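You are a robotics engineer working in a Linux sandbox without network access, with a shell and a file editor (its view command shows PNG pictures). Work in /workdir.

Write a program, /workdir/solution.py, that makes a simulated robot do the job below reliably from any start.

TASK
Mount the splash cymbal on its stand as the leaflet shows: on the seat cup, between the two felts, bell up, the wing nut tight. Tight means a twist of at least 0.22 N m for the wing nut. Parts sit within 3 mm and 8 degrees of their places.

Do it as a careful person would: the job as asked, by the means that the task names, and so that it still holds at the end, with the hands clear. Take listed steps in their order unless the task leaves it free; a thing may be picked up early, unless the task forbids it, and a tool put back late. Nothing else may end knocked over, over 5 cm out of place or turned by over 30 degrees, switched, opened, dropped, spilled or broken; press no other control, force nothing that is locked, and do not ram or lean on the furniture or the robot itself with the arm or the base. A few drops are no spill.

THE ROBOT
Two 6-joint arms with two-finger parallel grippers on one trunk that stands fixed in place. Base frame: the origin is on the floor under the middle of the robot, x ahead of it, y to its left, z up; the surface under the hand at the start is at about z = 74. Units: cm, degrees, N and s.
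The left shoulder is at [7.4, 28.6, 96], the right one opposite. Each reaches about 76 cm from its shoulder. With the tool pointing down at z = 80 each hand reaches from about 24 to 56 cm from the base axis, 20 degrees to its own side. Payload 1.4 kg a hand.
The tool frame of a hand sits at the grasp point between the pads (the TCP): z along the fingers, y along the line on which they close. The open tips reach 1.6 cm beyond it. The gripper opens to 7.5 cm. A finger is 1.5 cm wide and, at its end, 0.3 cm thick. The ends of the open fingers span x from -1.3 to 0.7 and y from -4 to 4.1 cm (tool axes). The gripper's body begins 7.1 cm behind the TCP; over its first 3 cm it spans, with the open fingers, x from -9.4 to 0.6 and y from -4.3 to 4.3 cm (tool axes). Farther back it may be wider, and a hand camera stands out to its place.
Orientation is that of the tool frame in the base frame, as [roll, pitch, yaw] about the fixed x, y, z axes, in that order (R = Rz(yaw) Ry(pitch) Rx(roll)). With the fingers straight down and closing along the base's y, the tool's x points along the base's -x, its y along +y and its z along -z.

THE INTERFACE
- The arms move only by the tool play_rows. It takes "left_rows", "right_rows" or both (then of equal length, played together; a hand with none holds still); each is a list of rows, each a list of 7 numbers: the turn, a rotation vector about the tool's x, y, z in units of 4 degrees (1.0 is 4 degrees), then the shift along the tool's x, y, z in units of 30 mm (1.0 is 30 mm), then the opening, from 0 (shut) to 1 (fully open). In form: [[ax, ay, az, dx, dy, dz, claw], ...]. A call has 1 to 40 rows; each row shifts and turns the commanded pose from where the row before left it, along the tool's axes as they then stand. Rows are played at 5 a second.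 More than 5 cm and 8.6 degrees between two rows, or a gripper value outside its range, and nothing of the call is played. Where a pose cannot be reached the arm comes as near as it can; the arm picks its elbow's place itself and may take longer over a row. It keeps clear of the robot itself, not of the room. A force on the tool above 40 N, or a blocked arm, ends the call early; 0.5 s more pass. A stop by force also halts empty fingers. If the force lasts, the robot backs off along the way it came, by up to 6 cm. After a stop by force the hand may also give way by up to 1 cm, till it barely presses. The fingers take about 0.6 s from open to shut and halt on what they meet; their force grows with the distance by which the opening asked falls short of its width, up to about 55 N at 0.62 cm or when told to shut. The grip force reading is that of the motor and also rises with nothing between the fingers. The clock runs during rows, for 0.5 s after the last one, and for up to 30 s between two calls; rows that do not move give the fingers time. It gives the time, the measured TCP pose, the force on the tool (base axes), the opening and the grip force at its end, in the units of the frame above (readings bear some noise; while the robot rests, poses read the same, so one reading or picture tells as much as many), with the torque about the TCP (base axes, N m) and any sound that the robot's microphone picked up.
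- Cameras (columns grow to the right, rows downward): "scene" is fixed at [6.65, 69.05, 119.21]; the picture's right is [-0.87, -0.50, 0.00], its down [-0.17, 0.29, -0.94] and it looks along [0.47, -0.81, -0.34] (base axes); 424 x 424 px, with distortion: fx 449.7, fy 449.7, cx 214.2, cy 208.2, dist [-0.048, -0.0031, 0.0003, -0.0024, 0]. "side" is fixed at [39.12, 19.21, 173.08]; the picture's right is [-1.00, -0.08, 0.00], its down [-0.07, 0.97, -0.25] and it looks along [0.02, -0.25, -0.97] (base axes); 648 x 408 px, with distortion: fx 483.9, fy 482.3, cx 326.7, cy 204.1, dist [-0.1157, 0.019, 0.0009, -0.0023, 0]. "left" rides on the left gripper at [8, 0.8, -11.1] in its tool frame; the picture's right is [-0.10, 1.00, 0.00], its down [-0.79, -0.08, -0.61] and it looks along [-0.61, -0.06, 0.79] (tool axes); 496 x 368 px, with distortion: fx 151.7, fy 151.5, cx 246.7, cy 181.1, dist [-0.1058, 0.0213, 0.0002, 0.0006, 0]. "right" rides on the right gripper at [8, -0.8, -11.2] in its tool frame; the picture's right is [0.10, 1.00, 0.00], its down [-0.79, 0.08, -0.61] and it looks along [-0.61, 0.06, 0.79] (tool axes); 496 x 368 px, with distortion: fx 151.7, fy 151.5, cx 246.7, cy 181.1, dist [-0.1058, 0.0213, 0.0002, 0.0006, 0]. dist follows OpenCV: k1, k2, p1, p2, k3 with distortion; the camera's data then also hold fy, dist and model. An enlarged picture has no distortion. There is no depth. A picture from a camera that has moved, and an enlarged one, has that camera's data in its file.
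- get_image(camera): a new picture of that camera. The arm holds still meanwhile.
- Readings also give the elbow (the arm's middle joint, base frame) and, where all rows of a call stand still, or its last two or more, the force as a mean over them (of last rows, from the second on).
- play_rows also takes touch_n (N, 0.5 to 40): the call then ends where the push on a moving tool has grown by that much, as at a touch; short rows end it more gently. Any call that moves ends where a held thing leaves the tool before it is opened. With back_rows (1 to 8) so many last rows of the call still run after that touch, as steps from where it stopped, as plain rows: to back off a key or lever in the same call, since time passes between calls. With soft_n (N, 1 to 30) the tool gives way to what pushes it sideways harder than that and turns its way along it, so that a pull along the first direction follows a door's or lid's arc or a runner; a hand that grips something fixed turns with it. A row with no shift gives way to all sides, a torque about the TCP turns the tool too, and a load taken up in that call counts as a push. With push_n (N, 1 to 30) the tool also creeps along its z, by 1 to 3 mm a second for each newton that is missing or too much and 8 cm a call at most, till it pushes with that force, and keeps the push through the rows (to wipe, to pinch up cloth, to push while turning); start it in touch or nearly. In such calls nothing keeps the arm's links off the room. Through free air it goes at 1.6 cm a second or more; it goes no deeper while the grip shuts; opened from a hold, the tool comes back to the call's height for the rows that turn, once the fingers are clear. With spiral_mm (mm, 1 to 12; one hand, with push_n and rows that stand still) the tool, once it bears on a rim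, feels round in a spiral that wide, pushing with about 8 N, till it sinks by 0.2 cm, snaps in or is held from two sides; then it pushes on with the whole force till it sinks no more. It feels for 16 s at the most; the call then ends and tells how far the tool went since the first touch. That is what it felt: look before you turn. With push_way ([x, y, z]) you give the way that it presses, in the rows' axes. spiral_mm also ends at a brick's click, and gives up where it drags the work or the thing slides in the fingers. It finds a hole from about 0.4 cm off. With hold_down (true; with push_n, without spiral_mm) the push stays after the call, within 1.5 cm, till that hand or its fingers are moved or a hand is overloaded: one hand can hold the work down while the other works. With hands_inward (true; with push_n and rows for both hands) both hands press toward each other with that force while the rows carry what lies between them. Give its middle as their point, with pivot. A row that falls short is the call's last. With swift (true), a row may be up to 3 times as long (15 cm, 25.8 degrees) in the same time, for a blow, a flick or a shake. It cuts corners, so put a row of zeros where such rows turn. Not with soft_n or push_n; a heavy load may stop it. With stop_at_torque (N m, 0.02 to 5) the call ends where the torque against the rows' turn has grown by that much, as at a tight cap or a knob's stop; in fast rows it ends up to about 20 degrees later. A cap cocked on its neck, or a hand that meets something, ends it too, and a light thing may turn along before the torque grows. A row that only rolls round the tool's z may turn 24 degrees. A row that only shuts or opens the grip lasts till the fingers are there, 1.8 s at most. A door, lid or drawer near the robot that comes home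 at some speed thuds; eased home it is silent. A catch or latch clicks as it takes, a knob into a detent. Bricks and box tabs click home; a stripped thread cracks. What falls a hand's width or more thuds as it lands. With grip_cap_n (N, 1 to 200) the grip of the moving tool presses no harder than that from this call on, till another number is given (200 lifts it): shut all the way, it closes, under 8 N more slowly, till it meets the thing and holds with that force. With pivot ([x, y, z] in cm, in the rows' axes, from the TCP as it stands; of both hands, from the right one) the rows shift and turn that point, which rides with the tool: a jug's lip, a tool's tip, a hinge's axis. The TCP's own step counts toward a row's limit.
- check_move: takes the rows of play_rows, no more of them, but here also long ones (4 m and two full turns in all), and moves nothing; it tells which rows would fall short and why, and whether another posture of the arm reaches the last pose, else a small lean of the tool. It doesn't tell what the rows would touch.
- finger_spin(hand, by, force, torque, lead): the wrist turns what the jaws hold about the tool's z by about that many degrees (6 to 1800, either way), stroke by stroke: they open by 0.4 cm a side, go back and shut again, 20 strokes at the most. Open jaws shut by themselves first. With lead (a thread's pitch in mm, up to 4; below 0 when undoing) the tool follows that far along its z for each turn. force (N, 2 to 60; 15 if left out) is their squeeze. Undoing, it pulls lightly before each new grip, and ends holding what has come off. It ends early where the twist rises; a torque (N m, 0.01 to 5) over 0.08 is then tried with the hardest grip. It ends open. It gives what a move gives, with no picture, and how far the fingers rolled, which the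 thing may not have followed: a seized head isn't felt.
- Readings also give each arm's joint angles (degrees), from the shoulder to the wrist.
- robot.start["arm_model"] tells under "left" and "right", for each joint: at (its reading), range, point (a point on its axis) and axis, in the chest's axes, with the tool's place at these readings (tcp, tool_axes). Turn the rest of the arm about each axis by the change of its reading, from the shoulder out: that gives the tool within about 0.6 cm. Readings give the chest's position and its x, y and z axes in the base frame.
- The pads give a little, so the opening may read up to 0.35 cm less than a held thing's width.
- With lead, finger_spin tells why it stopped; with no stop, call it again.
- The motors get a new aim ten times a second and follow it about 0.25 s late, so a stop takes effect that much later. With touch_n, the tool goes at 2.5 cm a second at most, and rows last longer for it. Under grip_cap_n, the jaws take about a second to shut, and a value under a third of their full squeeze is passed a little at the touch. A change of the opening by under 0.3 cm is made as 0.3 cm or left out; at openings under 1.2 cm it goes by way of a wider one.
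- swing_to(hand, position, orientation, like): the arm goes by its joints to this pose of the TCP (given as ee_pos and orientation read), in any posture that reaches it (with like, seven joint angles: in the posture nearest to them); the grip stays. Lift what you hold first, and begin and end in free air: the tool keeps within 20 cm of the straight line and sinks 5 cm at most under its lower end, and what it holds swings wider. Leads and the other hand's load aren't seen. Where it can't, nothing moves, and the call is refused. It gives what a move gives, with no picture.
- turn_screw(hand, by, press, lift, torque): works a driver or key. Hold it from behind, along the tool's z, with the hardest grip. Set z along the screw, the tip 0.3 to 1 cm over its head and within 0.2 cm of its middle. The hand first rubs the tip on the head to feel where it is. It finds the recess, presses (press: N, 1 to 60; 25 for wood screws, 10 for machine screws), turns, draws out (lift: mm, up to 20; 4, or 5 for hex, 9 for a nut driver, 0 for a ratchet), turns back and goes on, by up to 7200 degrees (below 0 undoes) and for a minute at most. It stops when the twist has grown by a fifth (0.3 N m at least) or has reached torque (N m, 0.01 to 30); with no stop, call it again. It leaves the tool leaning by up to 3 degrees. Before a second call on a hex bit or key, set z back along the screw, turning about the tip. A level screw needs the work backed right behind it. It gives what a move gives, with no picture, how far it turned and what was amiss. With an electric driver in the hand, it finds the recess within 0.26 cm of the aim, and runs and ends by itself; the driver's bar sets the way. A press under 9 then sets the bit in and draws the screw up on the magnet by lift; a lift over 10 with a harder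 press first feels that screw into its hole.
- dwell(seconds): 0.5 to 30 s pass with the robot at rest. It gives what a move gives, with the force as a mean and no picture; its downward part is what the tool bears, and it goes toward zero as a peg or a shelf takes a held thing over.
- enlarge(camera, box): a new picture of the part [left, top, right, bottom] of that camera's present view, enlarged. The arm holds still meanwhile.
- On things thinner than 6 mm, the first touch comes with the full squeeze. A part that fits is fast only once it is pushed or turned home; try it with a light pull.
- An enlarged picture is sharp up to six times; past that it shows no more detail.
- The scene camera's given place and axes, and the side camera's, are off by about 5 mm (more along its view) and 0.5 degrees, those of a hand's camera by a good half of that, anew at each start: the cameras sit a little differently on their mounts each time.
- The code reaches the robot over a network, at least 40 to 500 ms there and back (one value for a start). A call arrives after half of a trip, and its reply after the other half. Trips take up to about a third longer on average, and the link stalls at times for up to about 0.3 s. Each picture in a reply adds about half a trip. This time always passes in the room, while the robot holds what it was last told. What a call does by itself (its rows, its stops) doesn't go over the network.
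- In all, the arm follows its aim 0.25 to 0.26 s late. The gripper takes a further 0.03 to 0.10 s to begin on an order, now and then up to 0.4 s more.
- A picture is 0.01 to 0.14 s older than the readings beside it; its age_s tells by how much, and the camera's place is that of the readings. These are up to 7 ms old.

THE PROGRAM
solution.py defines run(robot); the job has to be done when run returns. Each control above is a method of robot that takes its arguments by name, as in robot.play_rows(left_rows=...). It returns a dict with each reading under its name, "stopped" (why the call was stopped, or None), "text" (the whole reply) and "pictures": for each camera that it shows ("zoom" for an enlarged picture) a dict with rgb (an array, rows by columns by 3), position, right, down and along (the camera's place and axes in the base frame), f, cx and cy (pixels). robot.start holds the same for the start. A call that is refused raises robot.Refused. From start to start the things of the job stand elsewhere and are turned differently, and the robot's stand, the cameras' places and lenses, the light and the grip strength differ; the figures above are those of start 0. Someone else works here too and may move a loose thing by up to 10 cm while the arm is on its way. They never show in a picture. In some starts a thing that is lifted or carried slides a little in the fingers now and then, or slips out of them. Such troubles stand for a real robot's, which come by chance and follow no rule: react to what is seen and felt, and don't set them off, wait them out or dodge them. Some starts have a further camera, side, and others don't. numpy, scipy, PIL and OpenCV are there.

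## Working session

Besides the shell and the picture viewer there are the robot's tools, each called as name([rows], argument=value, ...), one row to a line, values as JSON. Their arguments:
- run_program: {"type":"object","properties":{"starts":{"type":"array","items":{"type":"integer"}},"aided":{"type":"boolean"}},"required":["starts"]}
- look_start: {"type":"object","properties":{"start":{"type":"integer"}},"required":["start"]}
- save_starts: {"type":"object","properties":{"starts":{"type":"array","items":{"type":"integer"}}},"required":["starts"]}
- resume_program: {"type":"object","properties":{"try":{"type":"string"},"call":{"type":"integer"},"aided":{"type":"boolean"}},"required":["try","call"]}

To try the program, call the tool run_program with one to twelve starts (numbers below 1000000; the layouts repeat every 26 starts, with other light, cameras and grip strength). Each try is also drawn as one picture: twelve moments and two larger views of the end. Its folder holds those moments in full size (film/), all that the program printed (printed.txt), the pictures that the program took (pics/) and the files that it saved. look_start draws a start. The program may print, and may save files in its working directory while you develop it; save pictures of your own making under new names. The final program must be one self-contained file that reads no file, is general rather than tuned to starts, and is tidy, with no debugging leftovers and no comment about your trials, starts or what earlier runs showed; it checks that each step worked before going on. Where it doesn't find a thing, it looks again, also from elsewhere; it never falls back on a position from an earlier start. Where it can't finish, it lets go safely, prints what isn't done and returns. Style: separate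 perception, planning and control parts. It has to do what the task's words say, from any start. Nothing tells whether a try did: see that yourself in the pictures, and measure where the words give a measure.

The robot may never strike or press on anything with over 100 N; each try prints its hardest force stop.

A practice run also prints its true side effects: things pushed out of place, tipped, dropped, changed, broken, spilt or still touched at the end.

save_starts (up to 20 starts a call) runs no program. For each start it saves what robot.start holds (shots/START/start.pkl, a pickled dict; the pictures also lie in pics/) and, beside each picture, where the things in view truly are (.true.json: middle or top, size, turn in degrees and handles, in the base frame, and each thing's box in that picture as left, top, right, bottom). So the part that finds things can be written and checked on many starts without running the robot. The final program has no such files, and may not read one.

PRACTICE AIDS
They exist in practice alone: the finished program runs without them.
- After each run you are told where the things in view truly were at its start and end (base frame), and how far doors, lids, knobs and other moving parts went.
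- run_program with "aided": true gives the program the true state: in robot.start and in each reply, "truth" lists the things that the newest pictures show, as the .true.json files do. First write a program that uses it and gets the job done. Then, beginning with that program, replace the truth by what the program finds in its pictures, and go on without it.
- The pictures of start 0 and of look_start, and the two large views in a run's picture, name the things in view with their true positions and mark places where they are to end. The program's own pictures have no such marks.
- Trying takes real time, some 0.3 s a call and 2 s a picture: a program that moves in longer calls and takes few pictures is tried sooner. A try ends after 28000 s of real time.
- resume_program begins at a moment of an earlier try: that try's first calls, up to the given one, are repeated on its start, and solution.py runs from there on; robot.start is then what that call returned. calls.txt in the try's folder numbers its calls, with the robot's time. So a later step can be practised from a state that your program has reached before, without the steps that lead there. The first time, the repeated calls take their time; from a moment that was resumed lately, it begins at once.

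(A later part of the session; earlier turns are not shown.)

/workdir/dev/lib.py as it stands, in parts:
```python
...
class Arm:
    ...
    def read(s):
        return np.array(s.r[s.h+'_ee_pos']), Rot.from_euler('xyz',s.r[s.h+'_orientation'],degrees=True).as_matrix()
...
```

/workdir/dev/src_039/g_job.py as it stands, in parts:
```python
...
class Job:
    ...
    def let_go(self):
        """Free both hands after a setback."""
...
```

```bash
cd /workdir && cat src/g_*.py; cat dev/build.py dev/x_drop.py dev/x_cfg.py dev/x_short.py
```

```text
# ======================================================================================
# Control: the job
# ======================================================================================

class Job:
    ATTEMPTS = 9
    TIGHT = 0.4  # N m beyond the joints' friction, well over the 0.22 N m asked for
    LIGHT, FIRM = 3.0, 14.0  # N on the nut; the firm push keeps the loose stand from turning along
    SURVEYS = [(30, 18, 99, -10, 18), (34, 22, 103, -15, 28), (26, 24, 101, -20, 12)]  # left hand; azimuth, lean

    def __init__(self, robot):
        self.arms = [Arm(robot, "right"), Arm(robot, "left")]
        self.scene = Scene(self.arms)
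        self.planner = Planner(self.scene)
        self.surveyed = self.tight = False
        self.twists = []  # readings while the nut runs free
        self.strained = 0  # degrees turned against nearly the full twist

    def do(self):
        self.persevere(self.survey)
        for part in self.scene.parts[:-1]:
            self.persevere(self.mount, part)
        self.persevere(self.fasten, self.scene.parts[-1])

    def leave(self):
        self.persevere(self.withdraw)

    def persevere(self, step, *arguments):
        for attempt in range(1, self.ATTEMPTS + 1):
            self.planner.scatter = 0.7 * max(attempt - 3, 0)
            try:
                self.let_go()
                return step(*arguments)
            except Setback as setback:
                print(f"Setback: {setback}.")
                if attempt == self.ATTEMPTS:
                    raise

    def withdraw(self):
        for arm in self.inner_first() if self.surveyed else ():
            self.go(arm, self.planner.rest(arm))

    def undone(self):
        steps = [f"the {part.kind.name} is not mounted" for part in self.scene.parts if not part.mounted]
        return steps + ["the wing nut is not tight"] * (not self.tight)

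    # Getting about and finding things

    def go(self, arm, pose):
        for q in self.planner.route(arm, pose):
            arm.travel(q)

    def inner_first(self):
        return sorted(self.arms, key=lambda arm: arm.sign * (arm.pose.p - self.scene.board.pose.p)[1])

    def make_way(self, arm, place):
        """Send the other arm to its post, or to rest if this one is to work on its side."""
        other = self.scene.other(arm)
        self.go(other, self.planner.rest(other) if self.planner.across(arm, place) else self.planner.post(other))

    def survey(self):
        scene = self.scene
        for x, y, z, azimuth, lean in self.SURVEYS:
            for arm in self.inner_first():
                arm.travel(arm.joints_for([Pose([x, y * arm.sign, z], leaning(azimuth * arm.sign, lean))])[0][0])
            views = {arm: wide_view(arm) for arm in self.arms}
            for arm, view in views.items():
                if not arm.calibrated:
                    calibrate_camera(arm, view)
            if all(arm.calibrated for arm in self.arms) and scene.find_board(list(views.values())):
                break
        else:
            raise Setback("the board was not found")
        self.surveyed = True
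        for part in sorted([scene.stand, *scene.parts], key=lambda part: "brass dark red edge".index(part.kind.look)):
            for arm in self.arms[::-1] if part.kind is CYMBAL else self.arms:
                if scene.find(part, arm, views[arm]):
                    break
        felts = [part for part in scene.parts if part.kind is FELT]
        if all(felt.known for felt in felts):
            nearer_first = sorted((felt.pose for felt in felts), key=lambda pose: length(pose.p - scene.stand.pose.p))
            for felt, pose in zip(felts, nearer_first):
                felt.pose = pose
                scene.note(felt)

    def seek(self, part):
        """Look from one place after another for a part that is not known; on the rod first."""
        scene = self.scene
        if part.handled and not part.known:
            for arm in self.inner_first():
                self.go(arm, self.planner.post(arm))
            scene.find_on_rod(part, self.arms)
            self.check_stand()
            for arm in self.arms:
                if not part.known:
                    scene.find(part, arm, scene.look(arm))
        for arm, pose in () if part.known else self.planner.viewpoints(part):
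            self.go(arm, pose)
            if scene.find(part, arm, scene.look(arm)):
                break
        if not part.known:
            raise Setback(f"the {part.kind.name} was not found")

    def check_stand(self):
        if not self.scene.stand.known:
            raise Setback("the stand is not where it was")

    # Taking and putting down

    def fetch(self, arm, part, pose):
        """Take a part with a planned grip, and lift it."""
        kind, offset = part.kind, part.pose.inv() @ pose
        self.make_way(arm, part.hold)
        arm.grip(part.grip.opening)
        self.go(arm, way_in(kind, pose)[0])
        wide = self.scene.look(arm)
        self.check_stand()
        if not self.scene.confirm(part, arm, wide):
            self.scene.find(part, arm, wide)
            raise Setback(f"the {kind.name} is not where it was")
        pose = part.pose @ offset
        for waypoint in way_in(kind, pose)[1:]:
            arm.settle(waypoint, 0.15)
        if not arm.take(part):
            self.back_off(arm, part)
            raise Setback(f"the grip missed the {kind.name}")
        arm.move(arm.pose.shifted(4 * UP))

    def back_off(self, arm, part):
        """Open the fingers and take them off the part."""
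        if arm.load:
            arm.unload()
        arm.grip(part.grip.opening)
        for waypoint in way_out(part.kind, arm.pose):
            arm.move(waypoint)

    def put_down(self, arm):
        """Stand the held part on a free spot."""
        part = arm.load
        options = self.planner.setting_down(arm, part, arm.pose, part.pose)
        pose, = self.planner.cheapest(options, f"the {part.kind.name} cannot be put down")
        self.make_way(arm, self.planner.free_spot(part))
        self.go(arm, pose.shifted(4 * UP))
        self.scene.look(arm)
        arm.settle(pose.shifted(UP), 0.15)
        arm.move(pose.shifted(-0.15 * UP), free=False)
        part.origin = part.middle
        self.back_off(arm, part)
        arm.move(arm.pose.shifted(4 * UP))
        self.scene.find(part, arm, self.scene.look(arm))

    def let_go(self):
        """Free both hands after a setback."""
        for arm in self.arms:
            part = arm.load
            if part and (part.mounted or not part.known):
                arm.relax()
                self.back_off(arm, part)
            elif part:
                lift = self.scene.on_rod(ROD_TOP + 1.5)[2] - part.hole[2]
                if lift > 0 and length((part.hole - self.scene.stand.pose.p)[:2]) < 2:
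                    arm.move(arm.pose.shifted(lift * UP), free=False)
                self.put_down(arm)

    # Putting a part on the rod

    def mount(self, part):
        """Put a part on the rod; one that lies awkwardly is first stood up in the open."""
        for _ in range(4):
            self.seek(self.scene.stand)
            self.seek(part)
            if part.mounted:
                return
            arm, pose = self.planner.taking(part)
            self.fetch(arm, part, pose)
            if part.grip is part.kind.grip:
                self.thread(arm, part)
                self.back_off(arm, part)
                return self.check_seat(part, self.arms)
            self.put_down(arm)
        raise Setback(f"the {part.kind.name} does not stay upright")

    def holding(self, arm, height):
        """The pose that holds the load with its hole at a height over the rod's top."""
        return offering(arm.load.kind, arm.pose, arm.load.pose, self.scene.on_rod(ROD_TOP + height))

    def measure(self, arm):
        """Where the hole of the load is, from the rod's top."""
        part = arm.load
        seen = self.scene.gauge(part, self.arms) >= GLIMPSED
        self.check_stand()
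        if not seen:
            raise Setback(f"the {part.kind.name} is not seen in the fingers")
        return part.hole - self.scene.on_rod(ROD_TOP)

    def thread(self, arm, part):
        """Bring the held part over the rod and down on it."""
        other = self.scene.other(arm)
        self.go(arm, self.planner.threading(arm, part.kind, arm.pose, part.pose)[0])
        self.go(other, self.planner.post(other))
        self.measure(arm)
        for _ in range(6):
            self.go(arm, self.planner.threading(arm, part.kind, arm.pose, part.pose)[0])
            if self.centre(arm) and self.lower(arm) and (part.kind is not NUT or self.engage(arm)):
                part.mounted = True
                return
            arm.move(self.holding(arm, 1.5), free=False)
        raise Setback(f"the {part.kind.name} does not go on the rod")

    def centre(self, arm):
        """Bring the load's hole just over the rod, coming from above; tells whether it got there."""
        for tolerance in 0.15, 0.15, 0.18, 0.22:
            arm.settle(self.holding(arm, 1.2), 0.08)
            arm.move(self.holding(arm, 0.5))
            if length(self.measure(arm)[:2]) < tolerance and arm.load.pose.tilt() < 3 + arm.load.kind.dip:
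                return True
        return False

    def lower(self, arm):
        """Let the load down the rod in steps; tells whether it got all the way."""
        depth = arm.load.kind.depth
        if not all(self.sink(arm, height) for height in np.linspace(0.1, -depth, int(depth / 0.7) + 2)):
            return False
        miss = self.measure(arm)
        return length(miss[:2]) < 0.35 and miss[2] < 0.7 - depth

    def sink(self, arm, height):
        """Let the load down to a height; where it catches, it is lifted a little and tried all round."""
        goal = self.holding(arm, height)
        arm.move(goal, free=False)
        for angle in 0, 180, 60, 240, 120, 300:
            if (lag := arm.pose.p[2] - goal.p[2]) < 0.5:
                break
            aside = goal.shifted(0.17 * yawed(angle)[:, 0])
            arm.settle(aside.shifted((lag + 0.6) * UP), 0.1, 2)
            arm.move(aside, free=False)
        return arm.pose.p[2] - goal.p[2] < 0.5

    def check_seat(self, part, arms):
        self.scene.find_on_rod(part, arms)
        self.check_stand()
        if not part.mounted:
            raise Setback(f"the {part.kind.name} is not on its seat")

    # Screwing the nut on

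    def fasten(self, nut):
        self.mount(nut)
        arm, lean, low, high = self.planner.strokes(nut)
        other = self.scene.other(arm)
        self.go(other, self.planner.rest(other))
        arm.grip(arm.OPENING)
        self.go(arm, astride(nut, low + 45, lean).shifted(2.5 * UP))
        self.check_seat(nut, [arm])
        arm.move(astride(nut, low + 45, lean))
        for _ in range(40):
            if self.stroke(arm, nut, lean, low, high):
                break
        else:
            raise Setback("the wing nut does not get tight")
        self.back_off(arm, nut)
        self.check_seat(nut, [arm])
        if nut.pose.p[2] > self.scene.on_rod(nut.seat + 0.3)[2]:
            raise Setback("the wing nut sticks before it meets the felt")
        self.tight = True

    def engage(self, arm):
        """Turn the held nut onto the thread; tells whether it then resists a light pull."""
        middle, half = self.planner.swivel(arm, [arm.pose, *way_out(NUT, arm.pose)], arm.load.pose.p)
        self.screw(arm, min(half - middle, 110))
        height = arm.pose.p[2]
        arm.move(arm.pose.shifted(0.9 * UP), free=False)
        caught = arm.pose.p[2] - height < 0.5
        arm.relax()
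        return caught

    def stroke(self, arm, nut, lean, low, high):
        """Swing back, grip the nut by its hub or its wing tips and turn it on; tells whether it is tight."""
        now = bearing(arm.pose.R[:, 2])
        start = high - (high - bearing(nut.pose.R[:, 0])) % 90
        arm.trace([astride(nut, now + s * (start - now), lean) for s in arm.easing(abs(start - now) / 8)])
        self.check_seat(nut, [arm])
        start += wrapped(bearing(nut.pose.R[:, 0]) - start, 90)
        arm.settle(astride(nut, min(start, high + 3), lean), 0.15, 2)
        arm.grip(0)
        tight = False
        if min(abs(arm.width - 2 * half) for half in (HUB_RADIUS, NUT.radius)) < 0.4:
            arm.load = nut
            tight = self.screw(arm, start - low)
            arm.unload()
        arm.grip(arm.OPENING)
        return tight

    def screw(self, arm, angle):
        """Turn the held nut clockwise by an angle at the most; tells whether it has got tight."""
        nut = arm.load
        start, point = arm.pose, nut.hold
        idle = np.median(self.twists + [0.05] * 3)
        near = nut.pose.p[2] < self.scene.on_rod(nut.seat + 0.3)[2]
        turned = push = twist = 0
        while turned < angle and twist < self.TIGHT and self.strained < 30:
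            step = min(np.clip((self.TIGHT - twist) / 0.025, 5, 15), angle - turned) if push else 0
            pushes = np.linspace(push, self.FIRM if near or twist > 0.12 else max(push, self.LIGHT), 4)[1:]
            angles = np.linspace(turned, turned + step, 4)[1:]
            arm.press([start.turned(yawed(-a), point) for a in angles], point, pushes)
            turned, push, twist = turned + step, pushes[-1], arm.reading("torque")[2] - idle
            if step and not near:
                self.twists.append(twist + idle)
            self.strained += step * (near and twist > 0.75 * self.TIGHT)
        arm.relax()
        return twist >= self.TIGHT or self.strained >= 30


def run(robot):
    job = Job(robot)
    for step in job.do, job.leave:
        try:
            step()
        except (Setback, robot.Refused) as trouble:
            print(f"Stopped: {trouble}.")
    print("Not done: " + ", ".join(job.undone()) + "." if job.undone() else "The cymbal is mounted.")
import sys,glob
src=''.join(open(f).read() for f in sorted(glob.glob('/workdir/src/*.py')))
open('/workdir/dev/core2.py','w').write(src)
for extra in sys.argv[1:]: src+='\n'+open(f'/workdir/dev/{extra}.py').read()
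open('/workdir/solution.py','w').write(src.rstrip()+'\n')
compile(src,'solution.py','exec')

# own test drops: the fingers are opened on purpose between the pick place and the rod
DROPS=globals().get('DROPS',{0:2,1:2,3:3,4:3})
_thread=Job.thread; DR=[None]; LEFT=dict(DROPS)
def _thread2(self,arm,part):
    i=self.scene.parts.index(part)
    if DR[0] is None: DR[0]=np.random.default_rng(int(abs(arm.robot.start['right_ee_pos'][0]*1000+arm.robot.start['pictures']['left']['f']*100))+globals().get('SEED',0))
    if LEFT.get(i,0)>0:
        LEFT[i]-=1; rg=DR[0]; r=rg.uniform(*globals().get('RANGE',(0.3,8))); H=self.planner.threading(arm,part.kind,arm.pose,part.pose)[0]
        d=yawed((-95 if arm.side=='right' and i!=2 else 90)+rg.uniform(-35,35)*(i!=2 or .3))[:,0]*r
        self.go(arm,H.shifted(d+rg.uniform(0,1.5)*UP)); self.scene.look(arm); arm.play([[0,0,0,0,0,0,part.grip.opening/7.5]]*5); arm.claw=part.grip.opening/7.5
        part.known=False; self.budget=0; print(f'> DROP {part.kind.name} r {r:.1f} from',part.middle); raise Setback('test drop')
    return _thread(self,arm,part)
Job.thread=_thread2
def _persevere(self,step,*a):
    self.budget=0; _step(self,step,*a)
    while True:
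        try: self.let_go(); return step(*a)
        except Setback as e:
            print(f'Setback: {e}.'); self.budget+=1
            if self.budget>=6: raise
Job.persevere=_persevere
DROPS={0:1,1:2,3:2,4:5}; SEED=1

def _short(self,nut):
    self.mount(nut); self.tight=True
Job.fasten=_short
```

```bash
cd /workdir && cat dev/dbg.py | head -120; for s in 52 53 54 55 56 57 58 59 60 61 62 64; do echo "== $s"; grep -c . runs/039_start$s/log.txt; grep -i "setback" runs/039_start$s/log.txt | head; grep "screw" runs/039_start$s/log.txt | tail -2 | cut -c1-260; done
```

```text
# ---- development harness ----
import pickle, sys, os
np.set_printoptions(precision=2,suppress=True,linewidth=170)
import builtins
LOGF=open('log.txt','a',buffering=1)
def print(*a):
    builtins.print(*a,file=LOGF)
    t=' '.join(map(str,a))
    if t.startswith(('Setback','Stopped','Not done','The cymbal','   !!','>')) or LOUD: builtins.print(t.replace('; the commanded pose is now the measured one','')[:190])
LOUD=False
class Spy:
    def __init__(s,robot): s.r=robot; s.start=robot.start; s.n=0; s.truth={}; s.Refused=robot.Refused; s.note(robot.start)
    def note(s,r):
        seen={}
        for t in r.get('truth') or []: seen.setdefault(t['name'],[]).append(t)
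        s.truth.update(seen)
    def __getattr__(s,k):
        if k.startswith('__') or k=='r': raise AttributeError(k)
        f=getattr(s.r,k)
        def g(**kw):
            r=f(**kw); s.n+=1; s.note(r)
            if k not in('get_image','enlarge'):
                extra=[l for l in r['text'].split('\n') if l and not l.startswith(('time_s','left_','right_','chest','right joints','left joints','stops so far')) and 'stops so far' not in l]
                if extra or r['stopped']: print('   !!',s.n,str(extra)[:300])
            return r
        return g
    def __getstate__(s): return dict(n=s.n,truth=s.truth)
    def __setstate__(s,d): s.__dict__.update(d)
    def T(s,name): return ' '.join(f"{t['centre']} yaw{t['yaw']} tilt{t['tilt']}" for t in s.truth.get(name,[]))
def overlay(view, traces, scale=2):
    im = cv2.resize((255*(view.rgb[..., ::-1]/255)**.75).astype(np.uint8), None, fx=scale, fy=scale, interpolation=cv2.INTER_CUBIC)
    for t in traces:
        if t.view is not view: continue
        for u, g in zip(t.uv, getattr(t, 'good', np.ones(len(t.uv), bool))):
            cv2.circle(im, (int(((u[0] + .5) * scale - .5) * 16), int(((u[1] + .5) * scale - .5) * 16)), 7, (0, 255, 0) if g else (255, 0, 255), -1, cv2.LINE_AA, 4)
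    return im
LAST=[]; NSAVE=[0]
_refine=refine
def refine(*a,**k):
    r=_refine(*a,**k); LAST[:]=r[0]; return r
def shot(tag,views=None,traces=None):
    traces=LAST if traces is None else traces
    views=views or list({id(t.view):t.view for t in traces}.values())
    os.makedirs('ov',exist_ok=True)
    for v in views:
        NSAVE[0]+=1; cv2.imwrite(f'ov/{NSAVE[0]:03d}_{tag}.jpg',overlay(v,traces),[1,90])
Pose.__repr__=lambda s:f'{s.p} t{np.degrees(np.arcsin(s.R[:2,2]))}'
def state(a,tag=''):
    print(f'#{a.robot.n}',tag,a.side[0],a.pose.p,'lag',a.aim.p-a.read_pose().p,'F',a.reading('wrist_force'),'T',a.reading('torque'),'w',a.width,a.reading('grasp_force'))
class Pk(pickle.Pickler):
    def reducer_override(s,o):
        if isinstance(o,Kind): return (eval,('__import__("builtins").DEVG["%s"]'%{'stand':'STAND','seat cup':'CUP','felt':'FELT','cymbal':'CYMBAL','wing nut':'NUT'}[o.name],))
        if isinstance(o,type) and globals().get(o.__name__) is o: return (eval,('__import__("builtins").DEVG["%s"]'%o.__name__,))
        return NotImplemented
import builtins; builtins.DEVG=globals()
def save(obj,spy,tag):
    for a in obj.arms: a.reply={k:v for k,v in a.reply.items() if k!='pictures'}
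    Pk(open(f'state_{spy.n}_{tag}.pkl','wb')).dump(obj); print('saved',spy.n,tag)
def load(path,robot):
    obj=pickle.load(open(path,'rb')); spy=obj.arms[0].robot; spy.r=robot; spy.start=robot.start; spy.Refused=robot.Refused
    return obj,spy

NAMES={'seat cup':'seat cup','wing nut':'wing nut','felt':'cymbal felt','cymbal':'splash cymbal','stand':'cymbal stand'}
SPY=[None]
def al(P): return f'az{bearing(P.R[:,2]):.0f} l{np.degrees(np.arccos(-P.R[2,2])):.0f}'
def log(*a): print(f'#{SPY[0].n}',*a)
def tru(p):
    T=SPY[0].truth.get(NAMES[p.kind.name])
    if not T: return ''
    t=min(T,key=lambda t:length(np.array(t['centre'])-p.middle)); return f"| truth {t['centre']} y{t['yaw']} t{t['tilt']}"
def hook(cls,name,after=None,before=None):
    f=getattr(cls,name)
    def g(*a,**k):
        c=before(*a,**k) if before else None
        r=f(*a,**k)
        if after: after(r,c,*a,**k)
        return r
    setattr(cls,name,g)
BEST=[0]
hook(Scene,'best_of',lambda r,c,*a:BEST.__setitem__(0,r))
def _find(r,c,s,p,a,w): log('find',p.kind.name,a.side[0],r,f'{BEST[0]:.2f}',*[t.tint() for t in LAST if t.thing is p],p.middle,f't{p.pose.tilt():.0f} y{bearing(p.pose.R[:,0]):.0f}',tru(p)); shot('find_'+p.kind.name,traces=s.traces([LAST[0].view],[p]) if LAST else []); (not r) and shot('findwide',[w],[])
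hook(Scene,'find',_find)
hook(Scene,'find_board',lambda r,c,s,v:(log('board',r,s.board.pose.p,f'{bearing(s.board.pose.R[:,0]):.1f} {agreement(LAST):.2f}'),shot('board')))
def _look(r,c,s,a):
    b,t=agreement(LAST,s.board),agreement(LAST,s.stand); d=a.pose.minus(c)
    if b<.62 or t<.4 or length(d[:3])>.5 or VERB: log('look',a.side[0],f'board {b:.2f} stand {t:.2f} d',d[:3],np.degrees(d[3:])); shot('look',[r])
hook(Scene,'look',_look,lambda s,a:a.pose)
hook(Scene,'confirm',lambda r,c,s,p,a,w:(log('confirm',p.kind.name,a.side[0],al(a.pose),r,f'{agreement(LAST):.2f}',p.pose.p-c.p,f't{p.pose.tilt():.0f}',[t.tint() for t in LAST]),shot('confirm')),lambda s,p,a,w:p.pose)
def _gauge(r,c,s,p,arms,groups=None):
    log('gauge',p.kind.name,r>=GLIMPSED,f'{agreement(LAST,p):.2f} rod {agreement(LAST,s.stand):.2f} hole',p.hole-s.on_rod(ROD_TOP),f't{p.pose.tilt():.1f} y{bearing(p.pose.R[:,0]):.0f} d',p.pose.p-c.p,tru(p),'tint',*[t.tint() for t in LAST if t.thing is p])
    if len(arms)>1 or agreement(LAST,p)<.6 or VERB: shot('gauge',[v for v in {id(t.view):t.view for t in LAST}.values() if v.f[0]>160])
hook(Scene,'gauge',_gauge,lambda s,p,*a:p.pose)
hook(Arm,'take',lambda r,c,a,p:log('take',r,'w',a.width,'F',a.reading('wrist_force'),'off',c),lambda a,p:a.pose.into(p.hold)-p.grip.pad)
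hook(Job,'lower',lambda r,c,j,a:log('lower',r,al(a.pose),'F',a.reading('wrist_force'),'w',a.width))
hook(Job,'sink',lambda r,c,j,a,h:SPY[0].n-c>1 and log('sink',f'{h:.1f}',SPY[0].n-c,r),lambda j,a,h:SPY[0].n)
hook(Job,'engage',lambda r,c,j,a:log('engage',r,RISE))
TW=[]; RISE=[0]
hook(Arm,'move',lambda r,c,a,*x,**k:RISE.__setitem__(0,round(float(a.pose.p[2]-c),2)),lambda a,*x,**k:a.pose.p[2])
hook(Arm,'press',lambda r,c,a,*x:TW.append((a.reading('torque')[2],*a.reading('wrist_force'))))
def _screw(r,c,j,a,g):
    T=np.array(TW); log('screw',a.side[0],r,c,'->',al(a.pose),'w',a.width,'T',T[:,0],'Fz',T[-1,3],f'lat {length(T[:,1:3]).max():.1f}',SPY[0].T('cymbal stand')); TW.clear()
hook(Job,'screw',_screw,lambda j,a,g:al(a.pose))
def _step(j,step,*a):
    if SAVE: save(j,SPY[0],step.__name__+(str(j.scene.parts.index(a[0])) if a else ''))
hook(Job,'persevere',None,_step)
FL=[]
hook(Arm,'follow',lambda r,c,a,path,free=True:FL.append(dict(n=SPY[0].n,side=a.side,q0=c[0],aim0=c[1],x=c[2],path=np.array(path),aim=a.aim_q,q=a.q,dir=a.direction,free=free,J=a.chain.frames(a.q)[2][0],load=a.load and a.load.kind.name,F=a.reading('wrist_force'),T=a.reading('torque'))),lambda a,*x,**k:(a.q,a.aim_q,a.friction.centre.copy()))
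def peek(a,tag,x=None):
    w=wide_view(a); p=a.load; v=close_view(a,w,a.pose.out([0,0,1]),3.6); shot(tag,[v],[Trace(v,p,[a.hand])] if p else [])
def _lifted(r,c,j,a,p,P):
    if p.grip is not p.kind.grip: peek(a,'lifted'); log('lifted',a.width,tru(p))
hook(Job,'fetch',_lifted)
def _bo(j,a,k):
    if a.load and a.load.known and a.pose.p[2]<80: peek(a,'down'); log('down',al(a.pose),a.width,a.load.middle,f't{a.load.pose.tilt():.0f}',tru(a.load),a.reading('wrist_force'))
hook(Job,'back_off',None,_bo)
def _lg(j):
    for a in j.arms:
        if a.load and not a.load.known:
            wide_view(a); [wide_view(o) for o in j.arms if o is not a]
            print('> lost',a.load.kind.name,'at',a.load.middle,'w',a.width,'from',a.load.origin,'stand',j.scene.stand.pose.p[:2],'now',SPY[0].T(NAMES[a.load.kind.name]))
== 52
115
Setback: the seat cup left the fingers.
#654 screw r False az79 l33 -> az-12 l33 w 1.78 T [-0.01  0.08  0.03  0.07  0.07  0.03  0.05  0.07] Fz 12.9 lat 3.2 [45.2, -3.0, 83.3] yaw-91.0 tilt0
#666 screw r True az79 l33 -> az47 l34 w 4.46 T [0.01 0.21 0.34 0.42 0.55] Fz 12.9 lat 1.8 [45.2, -3.0, 83.3] yaw-91.0 tilt0
== 53
112
#612 screw r False az72 l33 -> az-15 l32 w 1.76 T [0.01 0.04 0.06 0.01 0.05 0.05 0.11] Fz 11.4 lat 4.9 [50.2, -2.9, 83.3] yaw-91.0 tilt0
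#624 screw r True az76 l33 -> az47 l34 w 4.44 T [-0.04  0.28  0.37  0.42  0.57] Fz 12.1 lat 4.3 [50.2, -2.9, 83.3] yaw-91.0 tilt0
== 54
111
#637 screw l False az14 l33 -> az-76 l33 w 4.46 T [-0.02  0.08  0.03  0.01  0.04  0.09  0.03  0.06] Fz 13.3 lat 3.6 [50.0, 2.0, 83.3] yaw-91.0 tilt0
#654 screw l True az13 l33 -> az-75 l32 w 1.68 T [-0.02  0.07  0.09  0.19  0.05  0.26  0.37  0.34  0.44  0.49] Fz 14.2 lat 3.1 [50.0, 2.0, 83.3] yaw-91.0 tilt0
== 55
109
#616 screw l False az9 l33 -> az-78 l32 w 4.45 T [ 0.    0.1   0.09  0.06  0.07  0.05 -0.03] Fz 11.9 lat 2.2 [45.1, 2.0, 83.3] yaw-91.0 tilt0
#631 screw l True az13 l33 -> az-67 l32 w 1.7 T [0.02 0.03 0.17 0.01 0.11 0.31 0.42 0.47] Fz 11.8 lat 2.9 [45.1, 2.0, 83.3] yaw-91.0 tilt0
== 56
110
#615 screw l False az15 l33 -> az-77 l32 w 4.44 T [0.03 0.07 0.05 0.03 0.07 0.07 0.04 0.05] Fz 12.9 lat 3.2 [45.1, 7.0, 83.3] yaw-91.0 tilt0
#630 screw l True az12 l33 -> az-61 l32 w 1.66 T [0.   0.07 0.12 0.01 0.3  0.39 0.44 0.47] Fz 13.0 lat 3.3 [45.1, 7.0, 83.3] yaw-91.0 tilt0
== 57
131
Setback: the seat cup is not where it was.
Setback: the felt left the fingers.
Setback: the wing nut left the fingers.
#731 screw l False az9 l33 -> az-79 l33 w 4.45 T [-0.08  0.06  0.04  0.08  0.08  0.03  0.07] Fz 14.8 lat 3.4 [40.1, 6.9, 83.3] yaw-91.0 tilt0
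#746 screw l True az13 l33 -> az-55 l32 w 1.67 T [-0.05  0.1   0.19  0.01  0.38  0.37  0.44  0.53] Fz 14.3 lat 3.1 [40.1, 6.9, 83.3] yaw-91.0 tilt0
== 58
114
Setback: the felt left the fingers.
#630 screw r False az96 l33 -> az6 l33 w 1.76 T [0.02 0.02 0.05 0.05 0.09 0.05 0.04 0.06] Fz 14.4 lat 2.4 [40.1, 6.9, 83.3] yaw-91.0 tilt0
#642 screw r True az96 l33 -> az62 l34 w 4.44 T [0.03 0.14 0.31 0.39 0.46] Fz 12.7 lat 2.6 [40.1, 6.9, 83.3] yaw-91.0 tilt0
== 59
110
#629 screw l False az14 l33 -> az-76 l33 w 4.44 T [0.05 0.07 0.05 0.07 0.08 0.09 0.03 0.02] Fz 13.9 lat 3.3 [45.2, 6.9, 83.4] yaw-91.0 tilt0
#644 screw l True az14 l33 -> az-58 l32 w 1.68 T [0.01 0.08 0.11 0.07 0.31 0.36 0.44 0.5 ] Fz 13.5 lat 3.2 [45.2, 6.9, 83.3] yaw-91.0 tilt0
== 60
126
Setback: the felt left the fingers.
#693 screw l False az8 l33 -> az-82 l32 w 4.48 T [0.05 0.06 0.11 0.09 0.04 0.05 0.04 0.05] Fz 13.1 lat 3.0 [45.1, 1.9, 83.3] yaw-91.0 tilt0
#709 screw l True az8 l33 -> az-64 l32 w 1.66 T [-0.01  0.17  0.15  0.17  0.05  0.37  0.4   0.51] Fz 12.5 lat 2.7 [45.1, 1.9, 83.3] yaw-91.0 tilt0
== 61
114
#660 screw l False az17 l33 -> az-74 l32 w 4.47 T [ 0.    0.06  0.08 -0.01  0.06  0.03  0.04  0.01] Fz 14.1 lat 5.8 [50.2, 1.8, 83.3] yaw-91.0 tilt0
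#674 screw l True az17 l33 -> az-50 l33 w 1.65 T [0.02 0.1  0.14 0.15 0.02 0.47] Fz 13.5 lat 4.0 [50.2, 1.8, 83.3] yaw-91.0 tilt0
== 62
116
Setback: the seat cup is not where it was.
#648 screw r False az78 l33 -> az-10 l33 w 1.77 T [-0.01  0.04  0.07  0.08  0.06  0.04  0.1 ] Fz 12.8 lat 2.9 [45.1, -3.0, 83.3] yaw-91.0 tilt0
#661 screw r True az82 l33 -> az36 l33 w 4.44 T [0.04 0.09 0.2  0.37 0.43 0.53] Fz 14.4 lat 2.4 [45.1, -3.0, 83.3] yaw-91.0 tilt0
== 64
119
Setback: the wing nut is not where it was.
#652 screw l False az13 l33 -> az-77 l33 w 4.44 T [0.   0.1  0.05 0.05 0.05 0.04 0.03 0.04] Fz 13.1 lat 4.2 [45.1, 7.0, 83.3] yaw-91.0 tilt0
#667 screw l True az15 l33 -> az-60 l32 w 1.68 T [-0.04  0.04  0.13 -0.02  0.23  0.35  0.39  0.45] Fz 13.1 lat 2.7 [45.1, 7.0, 83.3] yaw-91.0 tilt0
```

```bash
cd /workdir && python3 - <<'E'
import re
s=open('dev/x_drop.py').read()
s=s.replace("""        try: self.let_go(); return step(*a)""","""        self.planner.scatter=0.7*max(self.budget+1-3,0)
        try: self.let_go(); return step(*a)""").replace("self.budget>=6","self.budget>=9")
open('dev/x_drop.py','w').write(s)
E
python3 dev/build.py dbg x_short x_cfg x_drop; sed -n 120,200p dev/dbg.py
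```

```text
            print('> lost',a.load.kind.name,'at',a.load.middle,'w',a.width,'from',a.load.origin,'stand',j.scene.stand.pose.p[:2],'now',SPY[0].T(NAMES[a.load.kind.name]))
hook(Job,'let_go',None,_lg)
VERB=False; SAVE=True
_run=run
def run(robot):
    SPY[0]=Spy(robot); _run(SPY[0]); pickle.dump(FL,open('follow.pkl','wb')); log('end',SPY[0].r.dwell(seconds=.5)['time_s'])
def resume(robot,path):
    job,SPY[0]=load(path,robot); return job
```

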